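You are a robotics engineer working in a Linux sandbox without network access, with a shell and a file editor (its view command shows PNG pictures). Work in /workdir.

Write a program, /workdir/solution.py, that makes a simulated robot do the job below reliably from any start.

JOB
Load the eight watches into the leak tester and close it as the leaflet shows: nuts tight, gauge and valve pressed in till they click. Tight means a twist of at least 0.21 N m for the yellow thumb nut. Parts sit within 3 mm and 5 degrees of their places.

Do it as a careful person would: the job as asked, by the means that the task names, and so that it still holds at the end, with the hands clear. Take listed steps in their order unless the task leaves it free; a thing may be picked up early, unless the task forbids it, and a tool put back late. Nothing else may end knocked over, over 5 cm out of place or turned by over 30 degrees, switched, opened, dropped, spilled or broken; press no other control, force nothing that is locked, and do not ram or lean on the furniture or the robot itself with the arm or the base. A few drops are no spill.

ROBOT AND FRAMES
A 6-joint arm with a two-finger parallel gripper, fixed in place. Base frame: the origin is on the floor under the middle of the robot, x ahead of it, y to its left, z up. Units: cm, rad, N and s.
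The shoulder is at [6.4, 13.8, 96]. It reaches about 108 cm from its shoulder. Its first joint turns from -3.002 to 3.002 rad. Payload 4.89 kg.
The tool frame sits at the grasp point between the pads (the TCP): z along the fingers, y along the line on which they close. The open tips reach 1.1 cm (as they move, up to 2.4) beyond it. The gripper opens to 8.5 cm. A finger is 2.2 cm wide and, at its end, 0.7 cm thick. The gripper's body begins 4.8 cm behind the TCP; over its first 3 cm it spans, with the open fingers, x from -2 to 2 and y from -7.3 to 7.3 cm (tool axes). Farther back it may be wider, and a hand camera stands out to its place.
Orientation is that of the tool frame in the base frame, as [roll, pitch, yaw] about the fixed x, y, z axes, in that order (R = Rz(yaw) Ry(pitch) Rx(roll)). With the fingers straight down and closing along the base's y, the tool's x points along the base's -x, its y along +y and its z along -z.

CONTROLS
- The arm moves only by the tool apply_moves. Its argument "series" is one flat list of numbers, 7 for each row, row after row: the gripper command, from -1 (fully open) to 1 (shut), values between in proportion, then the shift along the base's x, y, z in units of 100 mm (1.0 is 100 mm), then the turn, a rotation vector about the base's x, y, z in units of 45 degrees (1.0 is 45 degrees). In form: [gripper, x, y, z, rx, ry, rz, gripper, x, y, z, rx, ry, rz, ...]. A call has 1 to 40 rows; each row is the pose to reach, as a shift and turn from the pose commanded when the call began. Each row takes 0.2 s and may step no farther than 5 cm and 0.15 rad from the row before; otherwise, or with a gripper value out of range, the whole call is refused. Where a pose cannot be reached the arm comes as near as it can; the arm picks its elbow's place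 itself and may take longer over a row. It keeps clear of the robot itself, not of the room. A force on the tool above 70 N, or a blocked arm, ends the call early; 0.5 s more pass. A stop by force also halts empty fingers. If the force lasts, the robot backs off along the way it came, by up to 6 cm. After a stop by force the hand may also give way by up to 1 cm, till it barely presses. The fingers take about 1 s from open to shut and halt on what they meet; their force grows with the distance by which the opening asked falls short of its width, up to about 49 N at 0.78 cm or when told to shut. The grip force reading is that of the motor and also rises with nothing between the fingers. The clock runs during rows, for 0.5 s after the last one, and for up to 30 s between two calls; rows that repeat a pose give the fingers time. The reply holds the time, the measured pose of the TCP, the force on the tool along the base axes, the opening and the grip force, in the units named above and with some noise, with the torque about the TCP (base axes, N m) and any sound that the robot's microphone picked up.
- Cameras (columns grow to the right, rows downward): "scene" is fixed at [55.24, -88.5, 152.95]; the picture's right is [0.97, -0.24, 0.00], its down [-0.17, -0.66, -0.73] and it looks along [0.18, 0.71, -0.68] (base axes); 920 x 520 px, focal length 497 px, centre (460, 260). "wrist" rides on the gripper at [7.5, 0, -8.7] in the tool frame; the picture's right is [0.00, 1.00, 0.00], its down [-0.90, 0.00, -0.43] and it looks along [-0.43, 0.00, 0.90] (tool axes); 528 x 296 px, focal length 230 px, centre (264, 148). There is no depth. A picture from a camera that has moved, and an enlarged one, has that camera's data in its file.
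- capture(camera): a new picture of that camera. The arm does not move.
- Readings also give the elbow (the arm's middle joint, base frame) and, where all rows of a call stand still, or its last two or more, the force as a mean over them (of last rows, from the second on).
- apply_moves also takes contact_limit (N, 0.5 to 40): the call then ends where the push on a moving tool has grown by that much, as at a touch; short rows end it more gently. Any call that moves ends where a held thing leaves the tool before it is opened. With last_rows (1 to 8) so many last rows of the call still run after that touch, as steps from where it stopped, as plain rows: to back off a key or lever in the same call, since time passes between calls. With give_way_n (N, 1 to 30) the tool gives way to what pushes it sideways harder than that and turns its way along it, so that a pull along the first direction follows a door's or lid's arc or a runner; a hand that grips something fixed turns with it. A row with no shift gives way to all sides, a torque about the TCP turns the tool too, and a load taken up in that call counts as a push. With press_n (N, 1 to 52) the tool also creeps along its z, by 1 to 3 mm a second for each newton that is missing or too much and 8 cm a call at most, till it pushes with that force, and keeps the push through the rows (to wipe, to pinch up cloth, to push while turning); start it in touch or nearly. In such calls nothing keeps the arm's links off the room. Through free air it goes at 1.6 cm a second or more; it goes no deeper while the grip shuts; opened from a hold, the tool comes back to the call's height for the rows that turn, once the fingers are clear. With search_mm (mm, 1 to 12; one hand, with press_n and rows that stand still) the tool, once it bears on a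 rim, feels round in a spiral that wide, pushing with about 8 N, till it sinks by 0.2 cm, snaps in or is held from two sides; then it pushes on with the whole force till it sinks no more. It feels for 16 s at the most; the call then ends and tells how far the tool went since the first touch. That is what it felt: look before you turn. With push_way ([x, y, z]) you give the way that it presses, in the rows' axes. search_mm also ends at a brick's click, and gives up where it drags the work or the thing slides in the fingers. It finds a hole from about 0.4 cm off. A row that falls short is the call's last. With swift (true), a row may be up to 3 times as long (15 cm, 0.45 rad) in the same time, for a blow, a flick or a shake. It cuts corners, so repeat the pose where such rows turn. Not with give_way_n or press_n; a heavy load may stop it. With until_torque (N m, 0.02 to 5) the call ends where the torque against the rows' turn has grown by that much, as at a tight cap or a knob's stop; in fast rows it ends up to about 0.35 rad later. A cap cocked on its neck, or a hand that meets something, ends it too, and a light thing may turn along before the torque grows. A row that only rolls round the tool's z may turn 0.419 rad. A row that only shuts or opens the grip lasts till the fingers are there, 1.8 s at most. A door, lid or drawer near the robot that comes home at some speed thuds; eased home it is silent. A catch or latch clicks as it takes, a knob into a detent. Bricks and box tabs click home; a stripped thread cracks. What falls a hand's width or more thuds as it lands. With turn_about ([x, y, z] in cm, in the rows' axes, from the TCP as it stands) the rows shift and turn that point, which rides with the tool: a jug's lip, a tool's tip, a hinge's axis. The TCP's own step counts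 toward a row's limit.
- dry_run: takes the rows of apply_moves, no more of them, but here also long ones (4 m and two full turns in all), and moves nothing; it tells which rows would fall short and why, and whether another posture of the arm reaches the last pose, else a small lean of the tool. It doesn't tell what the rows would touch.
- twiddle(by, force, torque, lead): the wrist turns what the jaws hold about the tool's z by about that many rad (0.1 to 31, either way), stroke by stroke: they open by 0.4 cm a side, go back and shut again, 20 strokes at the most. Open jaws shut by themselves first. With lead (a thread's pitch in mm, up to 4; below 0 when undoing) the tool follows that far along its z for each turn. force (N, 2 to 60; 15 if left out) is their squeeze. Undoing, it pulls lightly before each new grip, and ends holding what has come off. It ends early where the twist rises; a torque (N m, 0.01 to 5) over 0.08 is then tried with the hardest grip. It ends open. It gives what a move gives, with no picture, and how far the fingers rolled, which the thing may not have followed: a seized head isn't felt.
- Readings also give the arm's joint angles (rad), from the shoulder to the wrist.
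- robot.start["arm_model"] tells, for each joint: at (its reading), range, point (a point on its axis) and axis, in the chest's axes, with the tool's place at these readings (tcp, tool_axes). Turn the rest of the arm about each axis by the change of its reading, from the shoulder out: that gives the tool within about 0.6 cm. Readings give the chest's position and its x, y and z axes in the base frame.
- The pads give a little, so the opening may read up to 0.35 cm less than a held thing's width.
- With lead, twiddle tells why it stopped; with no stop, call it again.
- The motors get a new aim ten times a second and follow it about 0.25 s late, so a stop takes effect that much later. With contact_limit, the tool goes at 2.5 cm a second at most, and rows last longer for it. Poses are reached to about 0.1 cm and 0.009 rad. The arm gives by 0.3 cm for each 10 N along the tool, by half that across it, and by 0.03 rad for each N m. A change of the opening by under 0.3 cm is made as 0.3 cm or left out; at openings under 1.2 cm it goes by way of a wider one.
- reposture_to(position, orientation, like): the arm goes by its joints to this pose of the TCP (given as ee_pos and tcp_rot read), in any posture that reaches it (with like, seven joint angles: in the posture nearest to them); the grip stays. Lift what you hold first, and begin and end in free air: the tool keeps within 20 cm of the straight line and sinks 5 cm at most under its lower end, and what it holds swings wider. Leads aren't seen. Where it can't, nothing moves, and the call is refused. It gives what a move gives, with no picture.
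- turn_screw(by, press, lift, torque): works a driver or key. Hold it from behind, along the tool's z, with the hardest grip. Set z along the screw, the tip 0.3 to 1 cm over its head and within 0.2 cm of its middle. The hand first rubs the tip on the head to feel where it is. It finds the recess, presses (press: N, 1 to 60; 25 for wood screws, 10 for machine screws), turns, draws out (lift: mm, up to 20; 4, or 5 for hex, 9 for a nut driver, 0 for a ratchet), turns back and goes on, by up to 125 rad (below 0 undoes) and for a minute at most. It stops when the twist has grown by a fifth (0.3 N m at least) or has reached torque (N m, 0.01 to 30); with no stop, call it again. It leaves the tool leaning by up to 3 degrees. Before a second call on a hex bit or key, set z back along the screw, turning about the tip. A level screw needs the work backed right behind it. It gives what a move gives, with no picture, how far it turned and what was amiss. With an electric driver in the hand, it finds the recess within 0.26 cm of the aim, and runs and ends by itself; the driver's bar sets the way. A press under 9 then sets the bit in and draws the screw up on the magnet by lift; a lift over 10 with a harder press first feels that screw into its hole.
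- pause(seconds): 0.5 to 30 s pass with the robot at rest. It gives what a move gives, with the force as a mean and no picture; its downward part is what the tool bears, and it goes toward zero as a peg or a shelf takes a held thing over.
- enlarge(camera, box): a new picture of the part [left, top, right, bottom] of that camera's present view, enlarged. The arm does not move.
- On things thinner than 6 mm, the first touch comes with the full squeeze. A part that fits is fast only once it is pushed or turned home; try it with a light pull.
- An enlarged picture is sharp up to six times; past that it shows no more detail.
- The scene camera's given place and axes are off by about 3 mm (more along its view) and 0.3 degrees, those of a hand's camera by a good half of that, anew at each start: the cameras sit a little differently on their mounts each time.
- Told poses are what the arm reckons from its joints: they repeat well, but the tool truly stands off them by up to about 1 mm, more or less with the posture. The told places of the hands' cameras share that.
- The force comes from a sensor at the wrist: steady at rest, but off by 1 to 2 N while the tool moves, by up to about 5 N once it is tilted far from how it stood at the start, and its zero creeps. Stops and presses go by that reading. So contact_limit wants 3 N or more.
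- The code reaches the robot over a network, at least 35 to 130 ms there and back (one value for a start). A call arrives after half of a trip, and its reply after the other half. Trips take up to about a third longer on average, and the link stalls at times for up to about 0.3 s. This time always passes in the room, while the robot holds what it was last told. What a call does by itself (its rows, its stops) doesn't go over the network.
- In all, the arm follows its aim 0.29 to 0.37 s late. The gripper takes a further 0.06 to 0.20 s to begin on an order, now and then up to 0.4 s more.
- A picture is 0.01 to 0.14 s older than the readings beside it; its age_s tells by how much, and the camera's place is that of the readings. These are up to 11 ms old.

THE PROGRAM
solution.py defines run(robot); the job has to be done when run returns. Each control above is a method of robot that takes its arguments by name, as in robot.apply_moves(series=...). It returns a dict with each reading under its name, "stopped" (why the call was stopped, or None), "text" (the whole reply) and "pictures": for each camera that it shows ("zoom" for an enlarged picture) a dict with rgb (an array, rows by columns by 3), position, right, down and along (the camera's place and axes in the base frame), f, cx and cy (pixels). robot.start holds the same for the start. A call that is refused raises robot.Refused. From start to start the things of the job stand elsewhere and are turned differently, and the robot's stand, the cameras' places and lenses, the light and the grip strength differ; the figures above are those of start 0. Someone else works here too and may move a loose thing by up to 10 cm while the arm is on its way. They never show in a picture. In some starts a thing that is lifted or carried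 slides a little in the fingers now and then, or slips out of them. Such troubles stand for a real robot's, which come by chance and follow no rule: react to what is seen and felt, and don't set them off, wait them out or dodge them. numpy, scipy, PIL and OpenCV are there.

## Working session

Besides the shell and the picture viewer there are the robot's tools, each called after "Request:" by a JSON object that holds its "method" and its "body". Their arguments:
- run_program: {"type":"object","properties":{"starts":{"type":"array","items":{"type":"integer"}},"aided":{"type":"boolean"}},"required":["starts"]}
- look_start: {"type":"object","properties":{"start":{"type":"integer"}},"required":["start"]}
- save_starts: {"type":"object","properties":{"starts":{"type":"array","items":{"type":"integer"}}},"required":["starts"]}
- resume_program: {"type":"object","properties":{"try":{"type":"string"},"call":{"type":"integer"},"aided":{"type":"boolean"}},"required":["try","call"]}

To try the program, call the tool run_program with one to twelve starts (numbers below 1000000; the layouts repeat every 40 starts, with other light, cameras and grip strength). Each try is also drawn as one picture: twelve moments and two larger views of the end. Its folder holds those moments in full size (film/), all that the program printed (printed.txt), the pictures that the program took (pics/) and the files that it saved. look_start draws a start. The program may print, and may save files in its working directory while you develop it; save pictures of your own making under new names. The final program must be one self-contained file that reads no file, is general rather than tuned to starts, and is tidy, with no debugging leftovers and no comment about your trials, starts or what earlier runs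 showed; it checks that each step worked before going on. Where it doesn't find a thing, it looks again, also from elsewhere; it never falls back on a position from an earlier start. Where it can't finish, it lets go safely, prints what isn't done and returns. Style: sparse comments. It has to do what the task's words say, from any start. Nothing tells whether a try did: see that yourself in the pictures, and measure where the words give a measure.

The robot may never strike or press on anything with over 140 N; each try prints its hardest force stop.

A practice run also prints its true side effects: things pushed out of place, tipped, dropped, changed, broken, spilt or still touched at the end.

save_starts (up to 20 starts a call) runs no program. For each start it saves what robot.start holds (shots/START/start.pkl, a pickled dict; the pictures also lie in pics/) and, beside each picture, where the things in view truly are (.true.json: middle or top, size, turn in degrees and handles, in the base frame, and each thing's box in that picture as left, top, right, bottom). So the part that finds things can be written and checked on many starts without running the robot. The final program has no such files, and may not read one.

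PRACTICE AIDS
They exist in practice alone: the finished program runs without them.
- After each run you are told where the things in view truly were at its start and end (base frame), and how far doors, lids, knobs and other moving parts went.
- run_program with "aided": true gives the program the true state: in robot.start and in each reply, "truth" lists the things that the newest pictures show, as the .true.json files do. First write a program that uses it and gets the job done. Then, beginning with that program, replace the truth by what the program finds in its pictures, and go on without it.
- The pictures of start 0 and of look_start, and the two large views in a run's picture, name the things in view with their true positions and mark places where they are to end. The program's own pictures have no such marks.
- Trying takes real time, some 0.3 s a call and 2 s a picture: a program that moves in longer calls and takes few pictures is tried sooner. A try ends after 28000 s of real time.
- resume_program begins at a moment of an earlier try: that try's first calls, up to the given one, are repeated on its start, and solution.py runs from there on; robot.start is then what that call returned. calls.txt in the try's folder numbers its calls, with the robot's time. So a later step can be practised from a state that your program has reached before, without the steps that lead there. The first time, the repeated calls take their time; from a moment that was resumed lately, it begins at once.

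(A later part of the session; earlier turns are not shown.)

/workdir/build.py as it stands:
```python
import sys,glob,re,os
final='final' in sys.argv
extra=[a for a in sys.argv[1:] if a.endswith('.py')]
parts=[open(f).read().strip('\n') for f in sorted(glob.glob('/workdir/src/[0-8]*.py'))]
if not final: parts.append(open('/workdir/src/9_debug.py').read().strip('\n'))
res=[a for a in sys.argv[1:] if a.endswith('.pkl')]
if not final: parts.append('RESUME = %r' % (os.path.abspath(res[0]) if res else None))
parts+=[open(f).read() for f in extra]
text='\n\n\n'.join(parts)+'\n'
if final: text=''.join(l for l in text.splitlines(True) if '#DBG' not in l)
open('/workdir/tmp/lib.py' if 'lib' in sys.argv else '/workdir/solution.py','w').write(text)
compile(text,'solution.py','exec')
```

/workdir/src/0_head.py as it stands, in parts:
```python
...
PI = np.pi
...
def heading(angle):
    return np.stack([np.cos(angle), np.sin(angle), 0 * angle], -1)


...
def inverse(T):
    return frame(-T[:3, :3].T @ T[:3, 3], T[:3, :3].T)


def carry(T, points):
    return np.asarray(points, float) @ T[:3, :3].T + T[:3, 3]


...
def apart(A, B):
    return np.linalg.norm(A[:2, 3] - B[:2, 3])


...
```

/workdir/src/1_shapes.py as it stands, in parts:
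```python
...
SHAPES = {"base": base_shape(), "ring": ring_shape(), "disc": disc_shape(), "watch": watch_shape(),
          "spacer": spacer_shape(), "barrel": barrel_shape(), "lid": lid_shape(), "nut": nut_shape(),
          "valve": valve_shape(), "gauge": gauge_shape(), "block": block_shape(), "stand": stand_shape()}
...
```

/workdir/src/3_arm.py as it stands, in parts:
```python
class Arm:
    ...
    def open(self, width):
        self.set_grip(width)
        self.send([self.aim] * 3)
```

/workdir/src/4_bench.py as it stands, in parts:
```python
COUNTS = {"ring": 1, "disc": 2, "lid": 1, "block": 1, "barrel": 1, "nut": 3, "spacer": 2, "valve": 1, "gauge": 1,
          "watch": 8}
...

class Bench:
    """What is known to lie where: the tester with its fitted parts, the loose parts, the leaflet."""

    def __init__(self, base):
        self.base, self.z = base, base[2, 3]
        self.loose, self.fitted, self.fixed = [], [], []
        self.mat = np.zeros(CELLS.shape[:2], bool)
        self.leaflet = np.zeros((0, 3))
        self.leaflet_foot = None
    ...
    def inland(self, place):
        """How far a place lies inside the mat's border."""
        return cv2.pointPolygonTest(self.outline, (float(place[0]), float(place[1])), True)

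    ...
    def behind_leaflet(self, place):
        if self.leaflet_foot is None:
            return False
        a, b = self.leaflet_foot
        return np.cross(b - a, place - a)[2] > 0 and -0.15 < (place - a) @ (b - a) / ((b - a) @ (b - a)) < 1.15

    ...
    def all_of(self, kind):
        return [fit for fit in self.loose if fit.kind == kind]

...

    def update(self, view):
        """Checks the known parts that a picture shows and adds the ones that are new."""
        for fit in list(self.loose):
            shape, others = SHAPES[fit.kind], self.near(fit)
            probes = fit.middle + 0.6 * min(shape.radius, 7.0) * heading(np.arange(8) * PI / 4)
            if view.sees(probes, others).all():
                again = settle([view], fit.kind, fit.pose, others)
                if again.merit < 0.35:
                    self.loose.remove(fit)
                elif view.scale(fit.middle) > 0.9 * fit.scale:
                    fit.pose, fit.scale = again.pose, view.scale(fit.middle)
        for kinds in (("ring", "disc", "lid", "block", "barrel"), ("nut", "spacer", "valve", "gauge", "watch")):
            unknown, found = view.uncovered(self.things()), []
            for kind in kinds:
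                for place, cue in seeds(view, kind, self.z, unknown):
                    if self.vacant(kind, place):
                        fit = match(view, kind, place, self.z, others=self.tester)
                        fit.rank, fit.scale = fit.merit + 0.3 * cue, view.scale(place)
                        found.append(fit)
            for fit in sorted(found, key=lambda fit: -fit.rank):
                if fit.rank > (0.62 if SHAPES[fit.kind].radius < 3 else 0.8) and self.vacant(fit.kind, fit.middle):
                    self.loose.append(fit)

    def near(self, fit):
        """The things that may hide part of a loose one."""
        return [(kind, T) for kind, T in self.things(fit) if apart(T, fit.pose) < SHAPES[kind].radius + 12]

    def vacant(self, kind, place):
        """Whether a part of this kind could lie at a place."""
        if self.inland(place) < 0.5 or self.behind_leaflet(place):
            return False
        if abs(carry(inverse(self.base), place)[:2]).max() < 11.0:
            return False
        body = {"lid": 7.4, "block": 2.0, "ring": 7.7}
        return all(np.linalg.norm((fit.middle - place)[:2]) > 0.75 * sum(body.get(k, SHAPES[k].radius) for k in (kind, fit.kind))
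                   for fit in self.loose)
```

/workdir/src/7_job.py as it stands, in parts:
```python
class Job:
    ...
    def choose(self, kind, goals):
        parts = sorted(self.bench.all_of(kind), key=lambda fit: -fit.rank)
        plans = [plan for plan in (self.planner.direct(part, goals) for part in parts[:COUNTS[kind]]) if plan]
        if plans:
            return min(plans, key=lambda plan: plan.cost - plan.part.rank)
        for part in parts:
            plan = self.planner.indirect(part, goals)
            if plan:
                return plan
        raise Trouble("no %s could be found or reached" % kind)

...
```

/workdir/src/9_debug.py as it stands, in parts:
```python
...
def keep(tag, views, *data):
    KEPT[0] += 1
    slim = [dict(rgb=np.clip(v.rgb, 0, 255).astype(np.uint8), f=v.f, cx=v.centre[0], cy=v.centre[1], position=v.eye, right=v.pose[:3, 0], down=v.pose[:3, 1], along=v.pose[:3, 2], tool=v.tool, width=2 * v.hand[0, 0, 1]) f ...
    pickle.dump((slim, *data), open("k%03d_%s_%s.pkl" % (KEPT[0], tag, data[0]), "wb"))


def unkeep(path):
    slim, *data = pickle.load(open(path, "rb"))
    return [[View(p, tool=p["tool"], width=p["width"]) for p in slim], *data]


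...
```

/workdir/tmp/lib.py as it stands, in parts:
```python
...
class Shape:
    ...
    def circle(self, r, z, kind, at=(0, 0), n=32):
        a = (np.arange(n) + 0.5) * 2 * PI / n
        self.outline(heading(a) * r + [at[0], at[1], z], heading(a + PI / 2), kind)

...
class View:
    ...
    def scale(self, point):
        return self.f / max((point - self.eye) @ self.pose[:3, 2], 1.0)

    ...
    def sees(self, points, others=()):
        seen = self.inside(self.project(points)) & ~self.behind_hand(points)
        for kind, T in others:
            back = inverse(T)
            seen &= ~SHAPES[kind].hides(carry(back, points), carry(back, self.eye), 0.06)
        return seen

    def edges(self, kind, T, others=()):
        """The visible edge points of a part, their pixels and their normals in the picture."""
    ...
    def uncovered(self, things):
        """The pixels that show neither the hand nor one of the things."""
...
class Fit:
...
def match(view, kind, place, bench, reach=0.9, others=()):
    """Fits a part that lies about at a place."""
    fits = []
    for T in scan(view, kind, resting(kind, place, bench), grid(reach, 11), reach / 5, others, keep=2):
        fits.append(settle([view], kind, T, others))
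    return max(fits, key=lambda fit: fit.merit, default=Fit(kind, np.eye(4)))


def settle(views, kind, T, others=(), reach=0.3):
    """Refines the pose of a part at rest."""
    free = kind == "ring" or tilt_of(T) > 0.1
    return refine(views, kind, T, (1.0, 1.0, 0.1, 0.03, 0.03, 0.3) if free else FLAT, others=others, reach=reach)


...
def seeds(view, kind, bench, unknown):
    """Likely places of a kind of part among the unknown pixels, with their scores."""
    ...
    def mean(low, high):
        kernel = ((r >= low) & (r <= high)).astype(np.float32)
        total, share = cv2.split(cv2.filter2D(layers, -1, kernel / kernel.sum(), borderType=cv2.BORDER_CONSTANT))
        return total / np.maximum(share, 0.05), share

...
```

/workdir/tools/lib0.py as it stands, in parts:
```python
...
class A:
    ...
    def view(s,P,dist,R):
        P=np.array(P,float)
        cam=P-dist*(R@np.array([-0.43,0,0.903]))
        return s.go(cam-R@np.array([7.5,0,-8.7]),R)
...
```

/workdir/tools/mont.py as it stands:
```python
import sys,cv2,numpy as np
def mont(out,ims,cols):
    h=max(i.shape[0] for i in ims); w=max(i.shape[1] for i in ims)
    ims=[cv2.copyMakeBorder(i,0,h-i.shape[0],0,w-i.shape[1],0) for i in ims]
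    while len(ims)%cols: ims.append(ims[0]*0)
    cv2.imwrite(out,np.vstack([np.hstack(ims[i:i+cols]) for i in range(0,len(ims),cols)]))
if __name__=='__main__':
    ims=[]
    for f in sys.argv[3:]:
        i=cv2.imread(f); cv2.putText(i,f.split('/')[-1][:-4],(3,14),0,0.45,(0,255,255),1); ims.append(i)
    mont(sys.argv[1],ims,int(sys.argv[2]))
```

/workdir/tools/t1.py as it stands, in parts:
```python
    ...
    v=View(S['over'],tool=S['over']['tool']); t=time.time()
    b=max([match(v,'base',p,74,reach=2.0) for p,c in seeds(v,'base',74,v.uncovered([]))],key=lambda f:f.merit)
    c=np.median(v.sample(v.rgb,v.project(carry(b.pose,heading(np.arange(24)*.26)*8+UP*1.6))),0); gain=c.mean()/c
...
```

View /workdir/tmp/a.png

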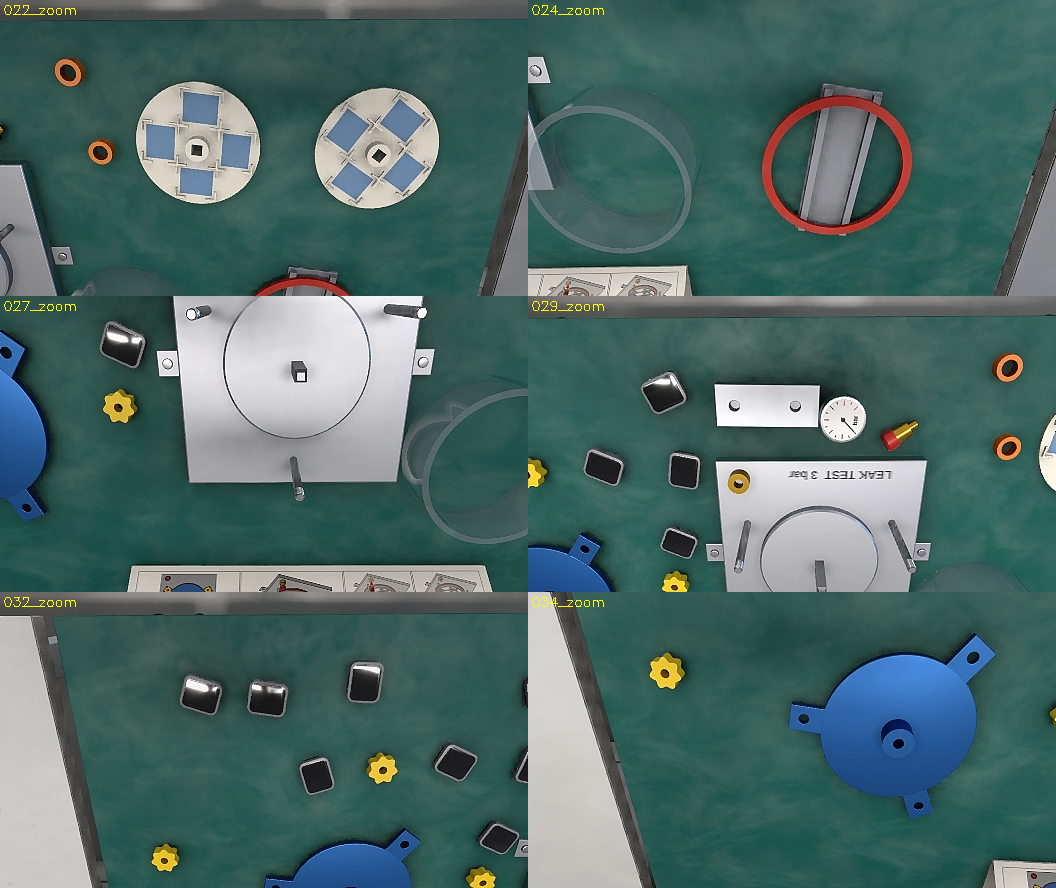

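```bash
cd /workdir; python3 - <<'E'
p='/workdir/src/4_bench.py'; s=open(p).read()
i=s.index('    def update(self')
s=s[:i]+'''    def near(self, fit):
        """The things that may hide part of a loose one."""
        return [(kind, T) for kind, T in self.tester + [(other.kind, other.pose) for other in self.sure if other is not fit]
                if apart(T, fit.pose) < SHAPES[kind].radius + 12]

    @property
    def sure(self):
        return [fit for fit in self.loose if fit.rank > 0.9]

    def shown(self, view, fit, load):
        """The share of a part that a picture has in view."""
        probes = fit.middle + 0.9 * min(SHAPES[fit.kind].radius, 7.4) * heading(np.arange(12) * PI / 6)
        return view.sees(probes, self.near(fit) + load).mean()

    def possible(self, place):
        on_tester = abs(carry(inverse(self.base), place)[:2]).max() < 11.0
        return self.inland(place) > 0.5 and not self.behind_leaflet(place) and not on_tester

    def update(self, view, load=()):
        """Checks the known parts that a picture shows and adds the ones that are new."""
        load = list(load)
        for fit in list(self.loose):
            if self.shown(view, fit, load) > 0.8:
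                again = settle([view], fit.kind, fit.pose, self.near(fit) + load)
                if again.merit < 0.35:
                    self.loose.remove(fit)
                elif view.scale(fit.middle) > 0.9 * fit.scale:
                    fit.pose, fit.scale = again.pose, view.scale(fit.middle)
        for kinds in (LARGE, SMALL):
            sure, found = self.sure, []
            unknown = view.uncovered(self.tester + self.fixed + load + [(fit.kind, fit.pose) for fit in sure])
            for kind in (kind for kind in kinds if self.wanted(kind, load)):
                for place, cue in seeds(view, kind, self.z, unknown):
                    if self.possible(place) and not overlapping(kind, place, sure):
                        fit = match(view, kind, place, self.z, others=self.tester + load)
                        fit.rank, fit.scale = fit.merit + 0.3 * cue, view.scale(place)
                        if self.possible(fit.middle) and self.shown(view, fit, load) > 0.6:
                            found.append(fit)
            for fit in sorted(found, key=lambda fit: -fit.rank):
                rivals = overlapping(fit.kind, fit.middle, self.loose)
                if fit.rank > max([0.8 if kinds is LARGE else 0.62] + [rival.rank + 0.02 for rival in rivals]):
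                    self.loose = [other for other in self.loose if other not in rivals] + [fit]
        self.loose = [fit for kind in COUNTS for k, fit in enumerate(self.all_of(kind))
                      if k < self.wanted(kind, load) or fit.rank > 0.9]

    def wanted(self, kind, load=()):
        """How many parts of a kind must lie about."""
        return COUNTS[kind] - sum(other == kind for other, _ in self.fitted + list(load))
'''
s=s.replace('''        return [fit for fit in self.loose if fit.kind == kind]''','''        return sorted((fit for fit in self.loose if fit.kind == kind), key=lambda fit: -fit.rank)''')
s=s.replace('''class Bench:''','''def overlapping(kind, place, fits):
    body = {"lid": 7.4, "block": 2.0}
    return [fit for fit in fits if np.linalg.norm((fit.middle - place)[:2])
            < 0.75 * sum(body.get(k, SHAPES[k].radius) for k in (kind, fit.kind))]


class Bench:''')
s=s.replace('CELLS = ','LARGE, SMALL = ("ring", "disc", "lid", "block", "barrel"), ("nut", "spacer", "valve", "gauge", "watch")\nCELLS = ',1)
open(p,'w').write(s)
p='/workdir/src/7_job.py'; s=open(p).read()
s=s.replace("parts = sorted(self.bench.all_of(kind), key=lambda fit: -fit.rank)","parts = self.bench.all_of(kind)")
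s=s.replace("parts[:COUNTS[kind]]","parts")
open(p,'w').write(s)
p='/workdir/tools/t1.py'; s=open(p).read()
s=s.replace("key=lambda f:f.merit)","key=lambda f:f.support*(f.seen>200))")
open(p,'w').write(s)
E
python3 build.py lib; cd tmp; python3 ../tools/t1.py 3 6 13 17 19 45; cd ..; python3 build.py
```

```text
3 base[71.04 -18.46 74.00 y0.0 t0.0] s0.92 c1.00 n294 t 5.1 leaf [[14.0, 15.0], [27.0, -24.0]]
    ring 1.12; disc 1.29 1.29; lid 1.24; block 1.28@53,-24; barrel 1.12; nut 1.30@51,-56 1.28@73,-62 1.28; spacer 1.29 1.26; valve 1.05@55,-47t81; gauge 0.99@68,-1t0; watch 1.19 1.17 1.17 1.16 1.13 1.11 1.11 1.07
6 base[76.01 -18.59 74.00 y0.0 t0.1] s0.89 c1.00 n304 t 4.7 leaf [[23.0, 31.0], [17.0, -15.0]]
    ring 1.14; disc 1.29 1.25; lid 1.24; block 1.28@58,-25; barrel 1.22; nut 1.27@71,-45 1.17 1.14@60,-53; spacer 1.25 1.21; valve 0.87@67,-59t82; gauge 0.89@60,-34t0; watch 1.25 1.22 1.17 1.15 1.14 1.11 1.07 1.06
13 base[76.01 -18.55 74.00 y-0.1 t0.0] s0.92 c1.00 n297 t 5.8 leaf [[14.0, 33.0], [22.0, -12.0]]
    ring!! ; disc 1.30 1.29; lid 1.25; block 1.28@58,-25; barrel 1.27; nut 1.29@71,-39 1.27 1.26@57,-70; spacer 1.29 1.26; valve 0.86@66,-36t83; gauge 1.00@83,-31t48; watch 1.26 1.18 1.18 1.16 1.09 1.07 1.06 1.03
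17 base[75.89 -13.33 74.00 y-0.2 t0.0] s0.91 c1.00 n296 t 5.7 leaf [[17.0, 19.0], [26.0, -23.0]]
    ring 1.08; disc 1.30 1.19; lid 1.15; block 1.29@57,-19; barrel 1.09; nut 1.14 1.07@56,-53 0.98@56,-64; spacer 1.20 1.13; valve 0.71@62,-31t83; gauge!! ; watch 1.13 1.09 1.06 1.04 0.99 0.99 0.96 0.89
19 base[54.76 -45.82 74.00 y-44.9 t0.0] s0.90 c1.00 n301 t 5.9 leaf [[25.0, 21.0], [24.0, -13.0]]
    ring 1.08; disc 1.29 1.29; lid 1.23; block 1.29@37,-37; barrel 1.23; nut 1.30 1.29@25,-80 1.28@18,-87; spacer 1.30 1.23; valve 1.11@25,-45t82; gauge 0.96@47,-34t0; watch!! 1.18 1.17 1.12 1.10 1.06 1.05 0.83
45 base[80.79 -13.40 74.00 y-0.2 t0.0] s0.85 c1.00 n295 t 6.1 leaf [[26.0, 20.0], [25.0, -25.0]]
    ring 1.07; disc 1.30 1.29; lid 1.18; block 1.29@62,-19; barrel 1.24; nut!! 1.24@76,-61 1.20@82,-55; spacer 1.23 1.20; valve 0.85@71,-27t83; gauge 0.79@61,-39t43; watch 1.02 0.98 0.97 0.97 0.92 0.90 0.89 0.88
```

Request:
{"method": "run_program", "body": {"starts": [0], "aided": true}}

```text
start 0: the program ran to its end; ended at 1123 s after 390 calls; force stops 0; side effects: none; picture: runs/011_start0/film.png
truly, at the start (base frame, cm): red sealing ring middle [96.0, 37.1, 75.5], turned -9.0 degrees; clear pressure barrel middle [94.7, 15.5, 77.5], turned 153.0 degrees; blue pressure lid middle [91.9, -37.6, 75.7], turned 172.0 degrees; carousel disc middle [73.4, 44.2, 74.8], turned -125.0 degrees; orange spacer middle [73.2, 15.7, 74.6], turned 2.0 degrees; sealed grey watch middle [84.3, -19.6, 74.5], turned 155.0 degrees; sealed grey watch middle [67.6, -18.9, 74.5], turned -157.0 degrees; sealed grey watch middle [66.9, -36.7, 74.5], turned -93.0 degrees; sealed grey watch middle [75.1, -26.3, 74.5], turned -25.0 degrees; carousel disc middle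 [72.8, 25.7, 74.8], turned 83.0 degrees; orange spacer middle [65.4, 14.0, 74.6], turned 60.0 degrees; sealed grey watch middle [75.5, -17.9, 74.5], turned -101.0 degrees; sealed grey watch middle [68.4, -46.1, 74.5], turned 172.0 degrees; sealed grey watch middle [68.1, -52.6, 74.5], turned 162.0 degrees; sealed grey watch middle [76.5, -40.8, 74.5], turned -72.0 degrees; yellow thumb nut middle [86.5, -58.1, 74.9], turned 74.0 degrees
truly, at the end (base frame, cm): red sealing ring middle [85.9, -3.6, 75.9], turned 35.0 degrees; clear pressure barrel middle [85.9, -3.5, 79.6], turned 137.0 degrees; blue pressure lid middle [85.3, -4.8, 85.2], turned 150.0 degrees; carousel disc middle [86.1, -3.5, 80.4], turned 180.0 degrees; sealed grey watch middle [82.2, -3.5, 77.7], turned 0.0 degrees; carousel disc middle [86.1, -3.5, 77.6], turned 90.0 degrees; sealed grey watch middle [86.1, -7.4, 80.5], turned 90.0 degrees; sealed grey watch middle [82.2, -3.5, 80.5], turned 180.0 degrees; sealed grey watch middle [86.1, -7.4, 77.7], turned 90.0 degrees; yellow thumb nut middle [81.9, -11.2, 86.1], turned -56.0 degrees; yellow thumb nut middle [95.2, -3.5, 84.7], turned -63.0 degrees; yellow thumb nut middle [81.5, 4.4, 86.0], turned 49.0 degrees; pressure gauge middle [69.6, -1.7, 75.8], turned 179.0 degrees; red relief valve middle [71.6, 4.5, 74.9], turned 122.0 degrees; fitting holder middle [68.7, -8.9, 74.9], turned -91.0 degrees; leaflet middle [118.3, -1.4, 87.3], turned -90.0 degrees
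Stopped: no valve could be found or reached. Not done: the valve, the gauge.
```

```bash
cd /workdir
grep -v "^  move" runs/011_start0/log.txt | cut -c1-260 | sed -n '28,140p'
```

```text
===== the ring call 28 time 44.5 cpu 7

plan ring True ring[96.01 36.94 75.40 y-0.0 t0.2] s0.80 c1.00 n201 tool [90.85 31.79 77.89 y135.0 t179.8] cost 0.45 0.8 goal [85.99 -3.59 75.61 y44.8 t0.0]
close ring[96.01 36.98 75.38 y-0.0 t0.0] s0.95 c1.00 n150 planned [96.01 36.94 75.40 y-0.0 t0.2]
closed 0.99 47.9
gripped ring[96.00 36.92 75.36 y0.0 t0.6] s0.94 c1.00 n104 free ring[96.00 36.93 75.35 y0.0 t0.6] s0.95 c1.00 n102 in tool [-0.03 -0.05 0.10 y0.1 t0.4]
in hand ring[86.03 -3.57 77.83 y44.7 t0.1] s0.92 c0.89 n101 change [0.03 0.01 0.01 y0.0 t0.2]
base here [0.06 0.03 0.02 y0.0 t0.1]
  off [ 0.021 -0.04   0.01 ]
lowered [0.00 -0.04 1.05 y-0.1 t0.1]
placed ring[85.96 -3.71 75.57 y44.8 t0.4] s0.92 c1.00 n105 [-0.11 -0.07 -0.04 y-0.0 t0.4]

===== the lower disc call 45 time 73.0 cpu 8

plan disc True disc[72.77 25.50 74.02 y82.5 t0.1] s1.00 c1.00 n200 tool [72.77 25.50 77.27 y172.5 t179.9] cost 0.42 0.8 goal [85.99 -3.59 76.81 y89.8 t0.0]
close disc[72.84 25.63 74.04 y82.5 t0.0] s0.96 c1.00 n250 planned [72.77 25.50 74.02 y82.5 t0.1]
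closed 2.39 49.1
gripped disc[72.81 25.64 74.06 y82.6 t0.1] s0.95 c1.00 n196 free disc[72.81 25.64 74.06 y82.6 t0.1] s0.94 c1.00 n196 in tool [0.03 -0.02 -0.02 y0.0 t0.1]
in hand disc[85.98 -3.60 83.02 y89.5 t0.0] s0.91 c1.00 n194 change [0.01 -0.01 0.01 y-0.0 t0.0]
base here [0.00 0.02 -0.00 y0.0 t0.0]
  off [ 0.004 -0.015  0.018]
lowered [-0.01 -0.09 0.06 y0.2 t0.1]
placed disc[86.02 -3.61 76.87 y90.0 t0.2] s0.94 c1.00 n231 [-0.02 -0.03 0.06 y0.2 t0.2]

===== the lower watches call 66 time 100.4 cpu 8

plan watch True watch[75.13 -26.44 74.01 y154.7 t0.0] s0.94 c1.00 n104 tool [75.14 -26.44 76.80 y154.7 t180.0] cost 0.46 0.8 goal [86.03 0.29 77.23 y90.0 t0.0]
close watch[75.09 -26.42 74.04 y154.8 t0.1] s0.89 c1.00 n104 planned [75.13 -26.44 74.01 y154.7 t0.0]
closed 3.88 48.3
gripped watch[75.12 -26.41 74.04 y154.5 t0.1] s0.97 c1.00 n93 free watch[75.12 -26.41 74.04 y154.4 t0.1] s0.97 c1.00 n93 in tool [0.05 -0.04 0.05 y0.1 t0.1]
in hand watch[86.11 0.32 78.59 y90.1 t0.5] s0.90 c1.00 n94 change [-0.01 -0.08 0.05 y-0.0 t0.2]
base here [0.02 -0.00 0.03 y0.2 t0.1]
  off [ 0.021  0.027 -0.01 ]
lowered [0.03 0.01 0.01 y0.1 t0.2]
placed watch[86.09 0.30 77.28 y90.3 t0.1] s0.84 c1.00 n104 [0.00 -0.06 0.05 y0.2 t0.1]

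plan watch True watch[76.51 -40.95 74.01 y107.8 t0.0] s0.92 c1.00 n104 tool [76.51 -40.95 76.80 y107.8 t180.0] cost 0.50 0.8 goal [86.04 -7.51 77.23 y-90.0 t0.0]
close watch[76.50 -40.90 74.04 y107.6 t0.1] s0.93 c1.00 n104 planned [76.51 -40.95 74.01 y107.8 t0.0]
closed 3.88 46.6
gripped watch[76.48 -40.91 74.06 y107.5 t0.2] s0.96 c1.00 n94 free watch[76.48 -40.91 74.07 y107.6 t0.2] s0.96 c1.00 n94 in tool [0.03 -0.02 -0.01 y-0.1 t0.2]
in hand watch[86.09 -7.48 78.51 y-90.1 t0.3] s0.91 c1.00 n104 change [-0.03 -0.02 -0.00 y-0.1 t0.2]
base here [-0.01 0.03 0.02 y0.1 t0.1]
  off [0.005 0.055 0.002]
lowered [0.02 0.03 0.05 y0.0 t0.2]
placed watch[86.07 -7.49 77.23 y-90.1 t0.3] s0.84 c1.00 n104 [-0.02 0.03 0.00 y-0.2 t0.2]

plan watch True watch[75.58 -17.96 74.01 y78.4 t0.0] s0.93 c1.00 n104 tool [75.58 -17.96 76.80 y-101.6 t180.0] cost 0.61 0.8 goal [89.94 -3.60 77.23 y0.0 t0.0]
close watch[75.53 -17.98 74.03 y78.7 t0.0] s0.91 c1.00 n104 planned [75.58 -17.96 74.01 y78.4 t0.0]
closed 3.88 48.7
gripped watch[75.58 -17.96 74.03 y78.8 t0.1] s0.94 c1.00 n104 free watch[75.59 -17.96 74.03 y78.8 t0.2] s0.94 c1.00 n104 in tool [-0.03 0.01 -0.00 y0.0 t0.1]
in hand watch[89.98 -3.67 78.53 y0.2 t0.3] s0.94 c1.00 n94 change [-0.01 -0.03 0.04 y0.0 t0.1]
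base here [0.02 0.01 0.03 y-0.1 t0.0]
  off [ 0.031 -0.049 -0.04 ]
lowered [0.03 -0.03 -0.03 y0.2 t0.2]
placed watch[89.95 -3.69 77.26 y0.2 t0.1] s0.87 c1.00 n104 [0.01 -0.08 0.02 y0.1 t0.1]

plan watch True watch[66.87 -36.73 74.01 y87.1 t0.0] s0.93 c1.00 n104 tool [66.87 -36.73 76.80 y87.1 t180.0] cost 0.67 0.8 goal [82.14 -3.61 77.23 y-180.0 t0.0]
close watch[66.91 -36.76 74.05 y87.2 t0.2] s0.95 c1.00 n104 planned [66.87 -36.73 74.01 y87.1 t0.0]
closed 3.88 48.7
gripped watch[66.88 -36.75 74.03 y86.9 t0.1] s0.88 c1.00 n104 free watch[66.88 -36.75 74.03 y86.9 t0.1] s0.88 c1.00 n104 in tool [-0.05 0.01 0.01 y0.2 t0.2]
in hand watch[82.12 -3.60 78.43 y-180.0 t0.3] s0.92 c1.00 n92 change [0.03 0.06 -0.02 y0.2 t0.2]
base here [-0.01 -0.03 -0.01 y0.0 t0.1]
  off [-0.032  0.037  0.032]
lowered [-0.04 -0.01 0.02 y-0.1 t0.1]
placed watch[82.14 -3.61 77.28 y179.8 t0.1] s0.91 c1.00 n104 [-0.01 0.00 0.05 y-0.2 t0.1]

===== the lower spacer call 135 time 206.4 cpu 12

plan spacer True spacer[73.15 15.62 74.00 y0.0 t0.0] s0.99 c1.00 n85 tool [73.15 15.62 76.65 y-180.0 t180.0] cost 0.41 0.8 goal [85.99 -3.59 78.41 y-0.2 t0.0]
close spacer[73.20 15.62 74.01 y-0.1 t0.0] s0.99 c1.00 n84 planned [73.15 15.62 74.00 y0.0 t0.0]
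closed 2.39 48.9
gripped spacer[73.20 15.62 74.02 y-0.4 t0.1] s0.99 c1.00 n70 free spacer[73.19 15.62 74.03 y-0.4 t0.2] s0.97 c1.00 n70 in tool [-0.01 -0.01 0.02 y0.3 t0.1]
in hand spacer[86.01 -3.63 83.12 y-0.4 t0.2] s0.99 c1.00 n69 change [0.01 -0.03 -0.00 y0.0 t0.1]
base here [0.02 0.01 0.01 y0.0 t0.1]
  off [-0.008 -0.029 -0.019]
lowered [-0.01 -0.02 0.00 y-0.2 t0.1]
placed spacer[85.98 -3.63 78.36 y-0.2 t0.3] s1.00 c1.00 n57 [-0.00 -0.04 -0.05 y-0.0 t0.3]

===== the upper disc call 152 time 231.6 cpu 13

plan disc True disc[73.50 44.14 74.02 y54.7 t0.0] s0.99 c1.00 n200 tool [73.50 44.14 77.27 y-125.3 t180.0] cost 0.43 0.8 goal [85.99 -3.59 79.61 y-0.2 t0.0]
close disc[73.48 44.16 74.04 y54.7 t0.0] s0.97 c1.00 n252 planned [73.50 44.14 74.02 y54.7 t0.0]
closed 2.39 49.0
gripped disc[73.47 44.15 74.06 y54.8 t0.0] s0.96 c1.00 n201 free disc[73.46 44.14 74.06 y54.8 t0.1] s0.96 c1.00 n201 in tool [0.01 -0.00 0.02 y0.1 t0.3]
in hand disc[85.98 -3.60 83.14 y-0.0 t0.1] s0.94 c1.00 n201 change [-0.01 -0.00 0.01 y0.0 t0.0]
base here [0.00 -0.00 -0.01 y0.0 t0.0]
  off [0.019 0.006 0.046]
lowered [0.04 0.02 0.04 y0.2 t0.1]
placed disc[86.01 -3.58 79.64 y-0.0 t0.1] s0.96 c1.00 n242 [0.02 0.01 0.03 y0.2 t0.1]

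===== the upper watches call 173 time 258.6 cpu 14

plan watch True watch[67.53 -18.96 74.01 y23.0 t0.0] s0.85 c1.00 n104 tool [67.53 -18.96 76.80 y-157.0 t180.0] cost 0.56 0.8 goal [89.92 -3.58 80.03 y-0.0 t0.0]
close watch[67.57 -18.99 74.03 y23.2 t0.1] s0.88 c1.00 n104 planned [67.53 -18.96 74.01 y23.0 t0.0]
closed 3.88 49.5
gripped watch[67.60 -19.00 74.03 y23.2 t0.1] s0.95 c1.00 n104 free watch[67.60 -19.00 74.02 y23.2 t0.3] s0.95 c1.00 n104 in tool [0.04 -0.01 -0.01 y0.1 t0.2]
in hand watch[89.95 -3.56 81.34 y-0.0 t0.4] s0.93 c1.00 n104 change [0.00 0.00 0.01 y-0.0 t0.1]
base here [0.01 0.01 0.01 y-0.0 t0.1]
  off [ 0.039 -0.007  0.009]
lowered [-0.01 0.01 -0.09 y-0.0 t0.3]
placed watch[89.85 -3.58 79.98 y-0.1 t2.0] s0.97 c1.00 n104 [-0.07 -0.01 -0.04 y-0.1 t2.0]

plan watch True watch[67.99 -52.70 74.01 y161.6 t0.0] s0.87 c1.00 n104 tool [67.99 -52.70 76.80 y161.6 t180.0] cost 0.91 0.8 goal [82.12 -3.57 80.02 y180.0 t0.0]
close watch[68.04 -52.69 74.04 y161.9 t0.2] s0.86 c1.00 n104 planned [67.99 -52.70 74.01 y161.6 t0.0]
closed 3.88 49.2
gripped watch[68.04 -52.71 74.04 y162.0 t0.2] s0.90 c1.00 n104 free watch[68.04 -52.71 74.04 y161.9 t0.3] s0.90 c1.00 n104 in tool [0.02 -0.01 0.01 y0.1 t0.2]
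in hand watch[82.20 -3.64 81.34 y179.2 t3.8] s0.76 c1.00 n93 change [-0.09 0.05 0.07 y-0.7 t3.7]
base here [0.01 -0.02 -0.00 y0.0 t0.1]
  off [ 0.006 -0.034 -0.051]
lowered [-0.08 0.05 -0.08 y0.0 t0.4]
placed watch[82.17 -3.63 80.06 y179.8 t0.1] s0.90 c1.00 n104 [-0.05 0.05 0.04 y-0.2 t0.1]
```

View /workdir/runs/011_start0/film.png

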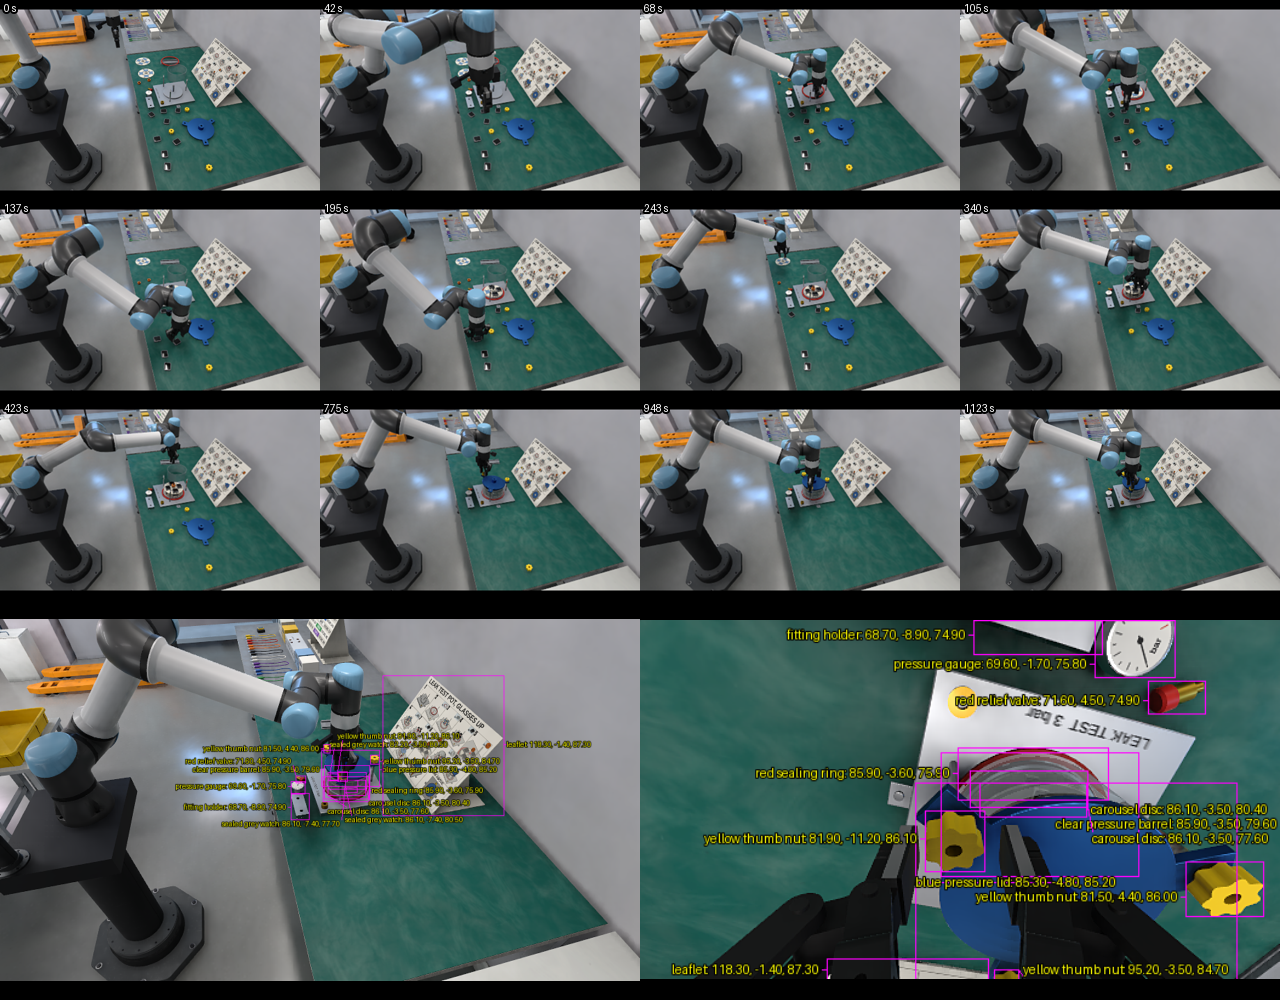

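```bash
cd /workdir; awk '/===== the upper spacer/{f=1} f' runs/011_start0/log.txt | grep -v -E "^  move.*None +$|^(time|tcp_rot|joint|elbow|chest|grip_w|grasp_f|mean)" | cut -c1-330 | head -150
```

```text
===== the upper spacer call 257 time 389.9 cpu 19

plan spacer True spacer[65.41 14.00 74.00 y-0.0 t0.0] s0.98 c1.00 n85 tool [65.41 14.00 76.65 y180.0 t180.0] cost 0.41 0.8 goal [85.99 -3.59 81.21 y-0.2 t0.0]
close spacer[65.43 13.97 74.00 y0.1 t0.1] s0.98 c1.00 n84 planned [65.41 14.00 74.00 y-0.0 t0.0]
closed 2.32 48.9
gripped spacer[65.44 13.98 74.02 y-0.2 t0.1] s0.99 c1.00 n68 free spacer[65.43 13.98 74.03 y-0.2 t0.2] s0.99 c1.00 n67 in tool [0.04 -0.01 -0.05 y0.4 t0.1]
in hand spacer[86.00 -3.59 83.07 y-0.2 t0.1] s0.97 c1.00 n68 change [-0.03 0.00 -0.01 y0.0 t0.1]
base here [0.00 0.02 0.01 y-0.0 t0.0]
  off [ 0.041 -0.    -0.022]
  move 5 {'contact_limit': 6.0} [86.03 -3.58 83.31] [86.09, -3.58, 83.81] [0.9, -0.2, 1.5] 2.32 stopped in row 5: the force on the tool changed by as much as was aske 
lowered [0.06 -0.00 -0.00 y0.0 t0.0]
placed spacer[86.00 -3.59 81.20 y-0.2 t0.2] s1.00 c1.00 n72 [0.01 -0.00 -0.01 y0.0 t0.2]

===== the barrel call 274 time 415.1 cpu 19

plan barrel True barrel[94.70 15.33 74.02 y0.0 t0.1] s0.89 c1.00 n189 tool [92.84 22.24 81.73 y-165.0 t179.9] cost 0.41 0.8 goal [85.99 -3.59 76.11 y-15.2 t0.0]
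close barrel[94.73 15.39 74.03 y-0.5 t0.1] s0.92 c1.00 n144 planned [94.70 15.33 74.02 y0.0 t0.1]
closed 0.6 48.2
gripped barrel[94.57 15.31 74.04 y-0.8 t0.1] s0.92 c1.00 n62 free barrel[94.56 15.32 74.05 y-0.8 t0.1] s0.92 c1.00 n62 in tool [0.05 0.04 -0.02 y0.3 t0.2]
in hand barrel[85.97 -3.53 86.22 y-15.2 t0.5] s0.82 c1.00 n66 change [0.02 0.11 0.00 y-0.0 t0.6]
base here [-0.02 0.01 0.01 y0.0 t0.1]
  off [-0.019  0.    -0.027]
  move 26 {'contact_limit': 6.0} [86.07  3.52 83.32] [86.15, 3.46, 83.85] [0.2, -0.6, -1.5] 0.6 stopped in row 26: the force on the tool changed by as much as was ask 
lowered [0.10 -0.05 0.05 y-0.0 t0.1]
placed barrel[86.04 -3.68 76.12 y-15.2 t0.1] s0.85 c1.00 n142 [0.08 -0.07 0.01 y-0.0 t0.1]

===== the lid call 291 time 440.9 cpu 20

plan lid True lid[92.09 -36.15 74.02 y22.1 t0.1] s1.00 c1.00 n209 tool [91.93 -36.13 78.02 y172.1 t171.3] cost 0.73 0.8 goal [85.99 -3.59 82.81 y-0.2 t0.0]
close lid[92.11 -36.13 74.03 y21.9 t0.1] s0.86 c1.00 n225 planned [92.09 -36.15 74.02 y22.1 t0.1]
closed 3.0 48.5
gripped lid[92.07 -36.19 74.04 y21.9 t0.2] s0.86 c1.00 n193 free lid[92.07 -36.18 74.05 y21.9 t0.1] s0.87 c1.00 n193 in tool [0.05 -0.02 -0.01 y0.1 t0.2]
in hand lid[86.07 -3.63 86.08 y-0.0 t0.3] s0.84 c1.00 n191 change [0.04 -0.02 0.01 y0.1 t0.1]
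base here [-0.00 0.01 0.00 y0.1 t0.1]
  off [-0.037 -0.054 -0.028]
  move 9 {'contact_limit': 6.0} [85.92 -3.53 86.31] [85.88, -3.59, 87.01] [-0.1, 0.3, -1.5] 3.0 stopped in row 9: the force on the tool changed by as much as was aske 
lowered [-0.03 -0.05 0.20 y0.1 t0.2]
placed lid[85.92 -3.56 82.98 y0.1 t2.9] s0.80 c1.00 n182 [-0.07 0.02 0.17 y0.3 t2.9]

===== the first nut call 316 time 466.5 cpu 22

plan nut True nut[75.51 -34.26 74.02 y34.2 t0.0] s0.99 c1.00 n101 tool [75.51 -34.26 76.93 y137.1 t180.0] cost 0.65 0.8 goal [95.19 -3.62 85.01 y76.9 t0.0]
close nut[75.54 -34.25 74.04 y34.1 t0.1] s0.95 c1.00 n105 planned [75.51 -34.26 74.02 y34.2 t0.0]
closed 2.95 48.8
gripped nut[75.51 -34.25 74.04 y34.5 t0.1] s0.96 c1.00 n99 free nut[75.51 -34.25 74.04 y34.5 t0.2] s0.96 c1.00 n99 in tool [0.01 0.00 0.04 y-0.3 t0.2]
in hand nut[95.17 -3.60 86.09 y76.8 t0.2] s0.92 c1.00 n100 change [-0.01 -0.02 -0.04 y-0.0 t0.1]
base here [0.03 0.01 -0.00 y0.1 t0.0]
  off [ 0.054  0.032 -0.002]
lowered [0.05 0.01 -0.31 y-0.1 t0.0]
twiddle time: 555.5
ee_pos: [95.2, -3.57, 87.37]
force: [0.4, -0.3, 0.1]
moment: [0.05, 0.08, 0.0]
fingers rolled: 18.5
strokes: 7
twiddle time: 620.4
ee_pos: [95.21, -3.57, 87.01]
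force: [0.7, -0.6, 0.6]
moment: [0.08, 0.12, 0.0]
fingers rolled: 15.708
strokes: 6
twiddle time: 687.2
ee_pos: [95.17, -3.57, 86.87]
force: [0.4, -0.6, 0.7]
moment: [0.08, 0.09, 0.0]
fingers rolled: 9.442
strokes: 7
stopped: the twist at the wrist rose to the torque asked for
placed nut[94.73 -3.62 85.26 y69.6 t7.1] s0.21 c0.58 n105 [-0.11 0.44 0.25 y-7.3 t7.1]

===== the second nut call 336 time 689.7 cpu 23

plan nut True nut[89.77 -20.62 74.02 y20.6 t0.0] s0.97 c1.00 n105 tool [89.76 -20.63 76.93 y149.2 t180.0] cost 0.41 0.8 goal [81.42 4.39 85.01 y51.2 t0.0]
close nut[89.78 -20.65 74.03 y20.5 t0.1] s0.99 c1.00 n100 planned [89.77 -20.62 74.02 y20.6 t0.0]
closed 2.8 49.1
gripped nut[89.79 -20.67 74.05 y16.2 t0.2] s1.00 c1.00 n87 free nut[89.79 -20.67 74.05 y16.2 t0.4] s1.00 c1.00 n87 in tool [0.04 -0.03 -0.03 y4.3 t0.1]
in hand nut[81.39 4.46 86.07 y51.0 t0.3] s0.95 c1.00 n88 change [0.00 0.04 -0.04 y-0.0 t0.1]
base here [-0.03 -0.01 0.01 y0.0 t0.0]
  off [-0.017 -0.05  -0.042]
  move 4 {'contact_limit': 6.0} [81.46  4.43 87.39] [81.43, 4.38, 88.2] [0.8, -0.2, 2.0] 2.8 stopped in row 4: the force on the tool changed by as much as was aske 
lowered [-0.06 -0.01 0.31 y-0.2 t0.1]
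twiddle time: 775.2
ee_pos: [81.31, 4.27, 88.52]
force: [0.1, -0.6, 0.5]
moment: [0.08, 0.04, -0.01]
fingers rolled: 18.5
strokes: 7
twiddle time: 838.4
ee_pos: [81.28, 4.37, 88.83]
force: [0.5, -0.4, 0.0]
moment: [0.06, 0.09, 0.01]
fingers rolled: 15.708
strokes: 6
twiddle time: 900.4
ee_pos: [81.29, 4.62, 89.52]
force: [-0.2, -0.8, 1.2]
moment: [0.06, 0.09, 0.0]
fingers rolled: 12.566
strokes: 5
stopped: the grip shut on nothing
placed nut[81.48 4.38 85.09 y48.6 t6.0] s0.90 c1.00 n103 [0.03 -0.06 0.08 y-2.6 t6.0]

===== the third nut call 356 time 903.1 cpu 24

plan nut False nut[86.32 -58.21 74.01 y21.9 t0.0] s1.00 c1.00 n103 tool [86.05 -57.82 76.77 y124.8 t154.2] cost 1.11 0.8 goal [76.00 -48.00 74.01 y21.9 t0.0]
close nut[86.44 -58.21 74.05 y21.9 t0.1] s0.96 c1.00 n105 planned [86.32 -58.21 74.01 y21.9 t0.0]
closed 3.0 48.9
gripped nut[86.47 -58.18 74.07 y21.8 t0.2] s0.96 c1.00 n101 free nut[86.46 -58.17 74.07 y21.9 t0.3] s0.96 c1.00 n101 in tool [0.06 0.01 0.05 y0.1 t0.3]
in hand nut[76.06 -48.00 76.01 y21.9 t0.3] s0.97 c1.00 n102 change [-0.05 -0.02 -0.01 y-0.0 t0.1]
  off [-0.031 -0.078  0.033]
  move 4 {'contact_limit': 4.0} [ 75.74 -47.64  76.35] [75.71, -47.73, 76.89] [0.1, 0.9, 2.6] 3.0 stopped in row 4: the force on the tool changed by as much as was aske 
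lowered [-0.05 -0.07 0.04 y-0.1 t0.2]

plan nut True nut[76.00 -48.00 74.01 y21.9 t0.0] s0.00 c0.00 n0 tool [76.00 -48.00 76.93 y124.8 t180.0] cost 0.41 0.8 goal [81.36 -11.54 85.01 y51.2 t0.0]
close nut[75.96 -48.07 74.02 y21.8 t0.0] s0.95 c1.00 n105 planned [76.00 -48.00 74.01 y21.9 t0.0]
closed 3.0 49.0
gripped nut[75.92 -48.09 74.05 y21.6 t0.1] s0.95 c1.00 n100 free nut[75.91 -48.09 74.05 y21.6 t0.0] s0.94 c1.00 n100 in tool [0.03 -0.02 -0.01 y0.3 t0.1]
in hand nut[81.35 -11.53 86.05 y51.5 t0.3] s0.94 c1.00 n99 change [0.02 0.00 -0.04 y-0.0 t0.1]
base here [0.04 -0.03 -0.00 y-0.0 t0.1]
  off [-0.016 -0.039 -0.024]
  move 4 {'contact_limit': 6.0} [ 81.4  -11.53  87.41] [81.42, -11.57, 88.13] [0.6, -0.3, 2.3] 3.0 stopped in row 4: the force on the tool changed by as much as was aske 
lowered [-0.02 -0.06 0.22 y-0.3 t0.4]
twiddle time: 1015.1
ee_pos: [81.25, -11.5, 88.74]
force: [0.2, -0.8, 0.2]
moment: [0.12, 0.06, 0.0]
fingers rolled: 18.151
strokes: 7
twiddle time: 1078.9
ee_pos: [81.39, -11.52, 89.15]
force: [0.3, -0.5, 0.5]
moment: [0.08, 0.08, 0.0]
fingers rolled: 15.708
strokes: 6
twiddle time: 1120.8
ee_pos: [81.3, -11.07, 89.81]
force: [0.6, -1.1, 0.5]
moment: [0.16, 0.11, -0.02]
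fingers rolled: 6.283
strokes: 3
stopped: the grip shut on nothing
placed nut[81.33 -11.56 85.12 y46.7 t4.0] s0.33 c0.97 n105 [-0.04 0.01 0.11 y-4.6 t4.0]

===== the valve call 390 time 1122.7 cpu 25
```

```bash
cd /workdir; cat > tools/kv.py <<'E'
# python3 tools/kv.py out cols [-e] files : montage of kept views (with -e: model edges drawn)
import sys; sys.path[:0]=['/workdir/tmp','/workdir/tools']
from lib import *
from mont import mont
ims=[]
for f in [a for a in sys.argv[3:] if a[0]!='-']:
    views,kind,T,*_=unkeep(f)
    for v in views[:1] if '-1' in sys.argv else views:
        im=np.ascontiguousarray(np.clip(v.rgb,0,255).astype(np.uint8)[...,::-1])
        if '-e' in sys.argv:
            for u in v.edges(kind,T)[1]: cv2.circle(im,(int(u[0]),int(u[1])),1,(255,0,255),-1)
        cv2.putText(im,f.split('/')[-1][:-4],(3,14),0,0.45,(0,255,255),1); ims.append(im)
mont(sys.argv[1],ims,int(sys.argv[2]))
E
python3 build.py lib; ls runs/011_start0/ | grep -E "lid|nut" | tr '\n' ' '; python3 tools/kv.py tmp/a.png 3 runs/011_start0/k*hand_lid.pkl runs/011_start0/k*placed_lid.pkl runs/011_start0/k*placed_nut.pkl
```

```text
k061_close_lid.pkl k062_grip_lid.pkl k063_hand_lid.pkl k064_placed_lid.pkl k065_close_nut.pkl k066_grip_nut.pkl k067_hand_nut.pkl k068_placed_nut.pkl k069_close_nut.pkl k070_grip_nut.pkl k071_hand_nut.pkl k072_placed_nut.pkl k073_close_nut.pkl k074_grip_nut.pkl k075_hand_nut.pkl k076_close_nut.pkl k077_grip_nut.pkl k078_hand_nut.pkl k079_placed_nut.pkl 
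```

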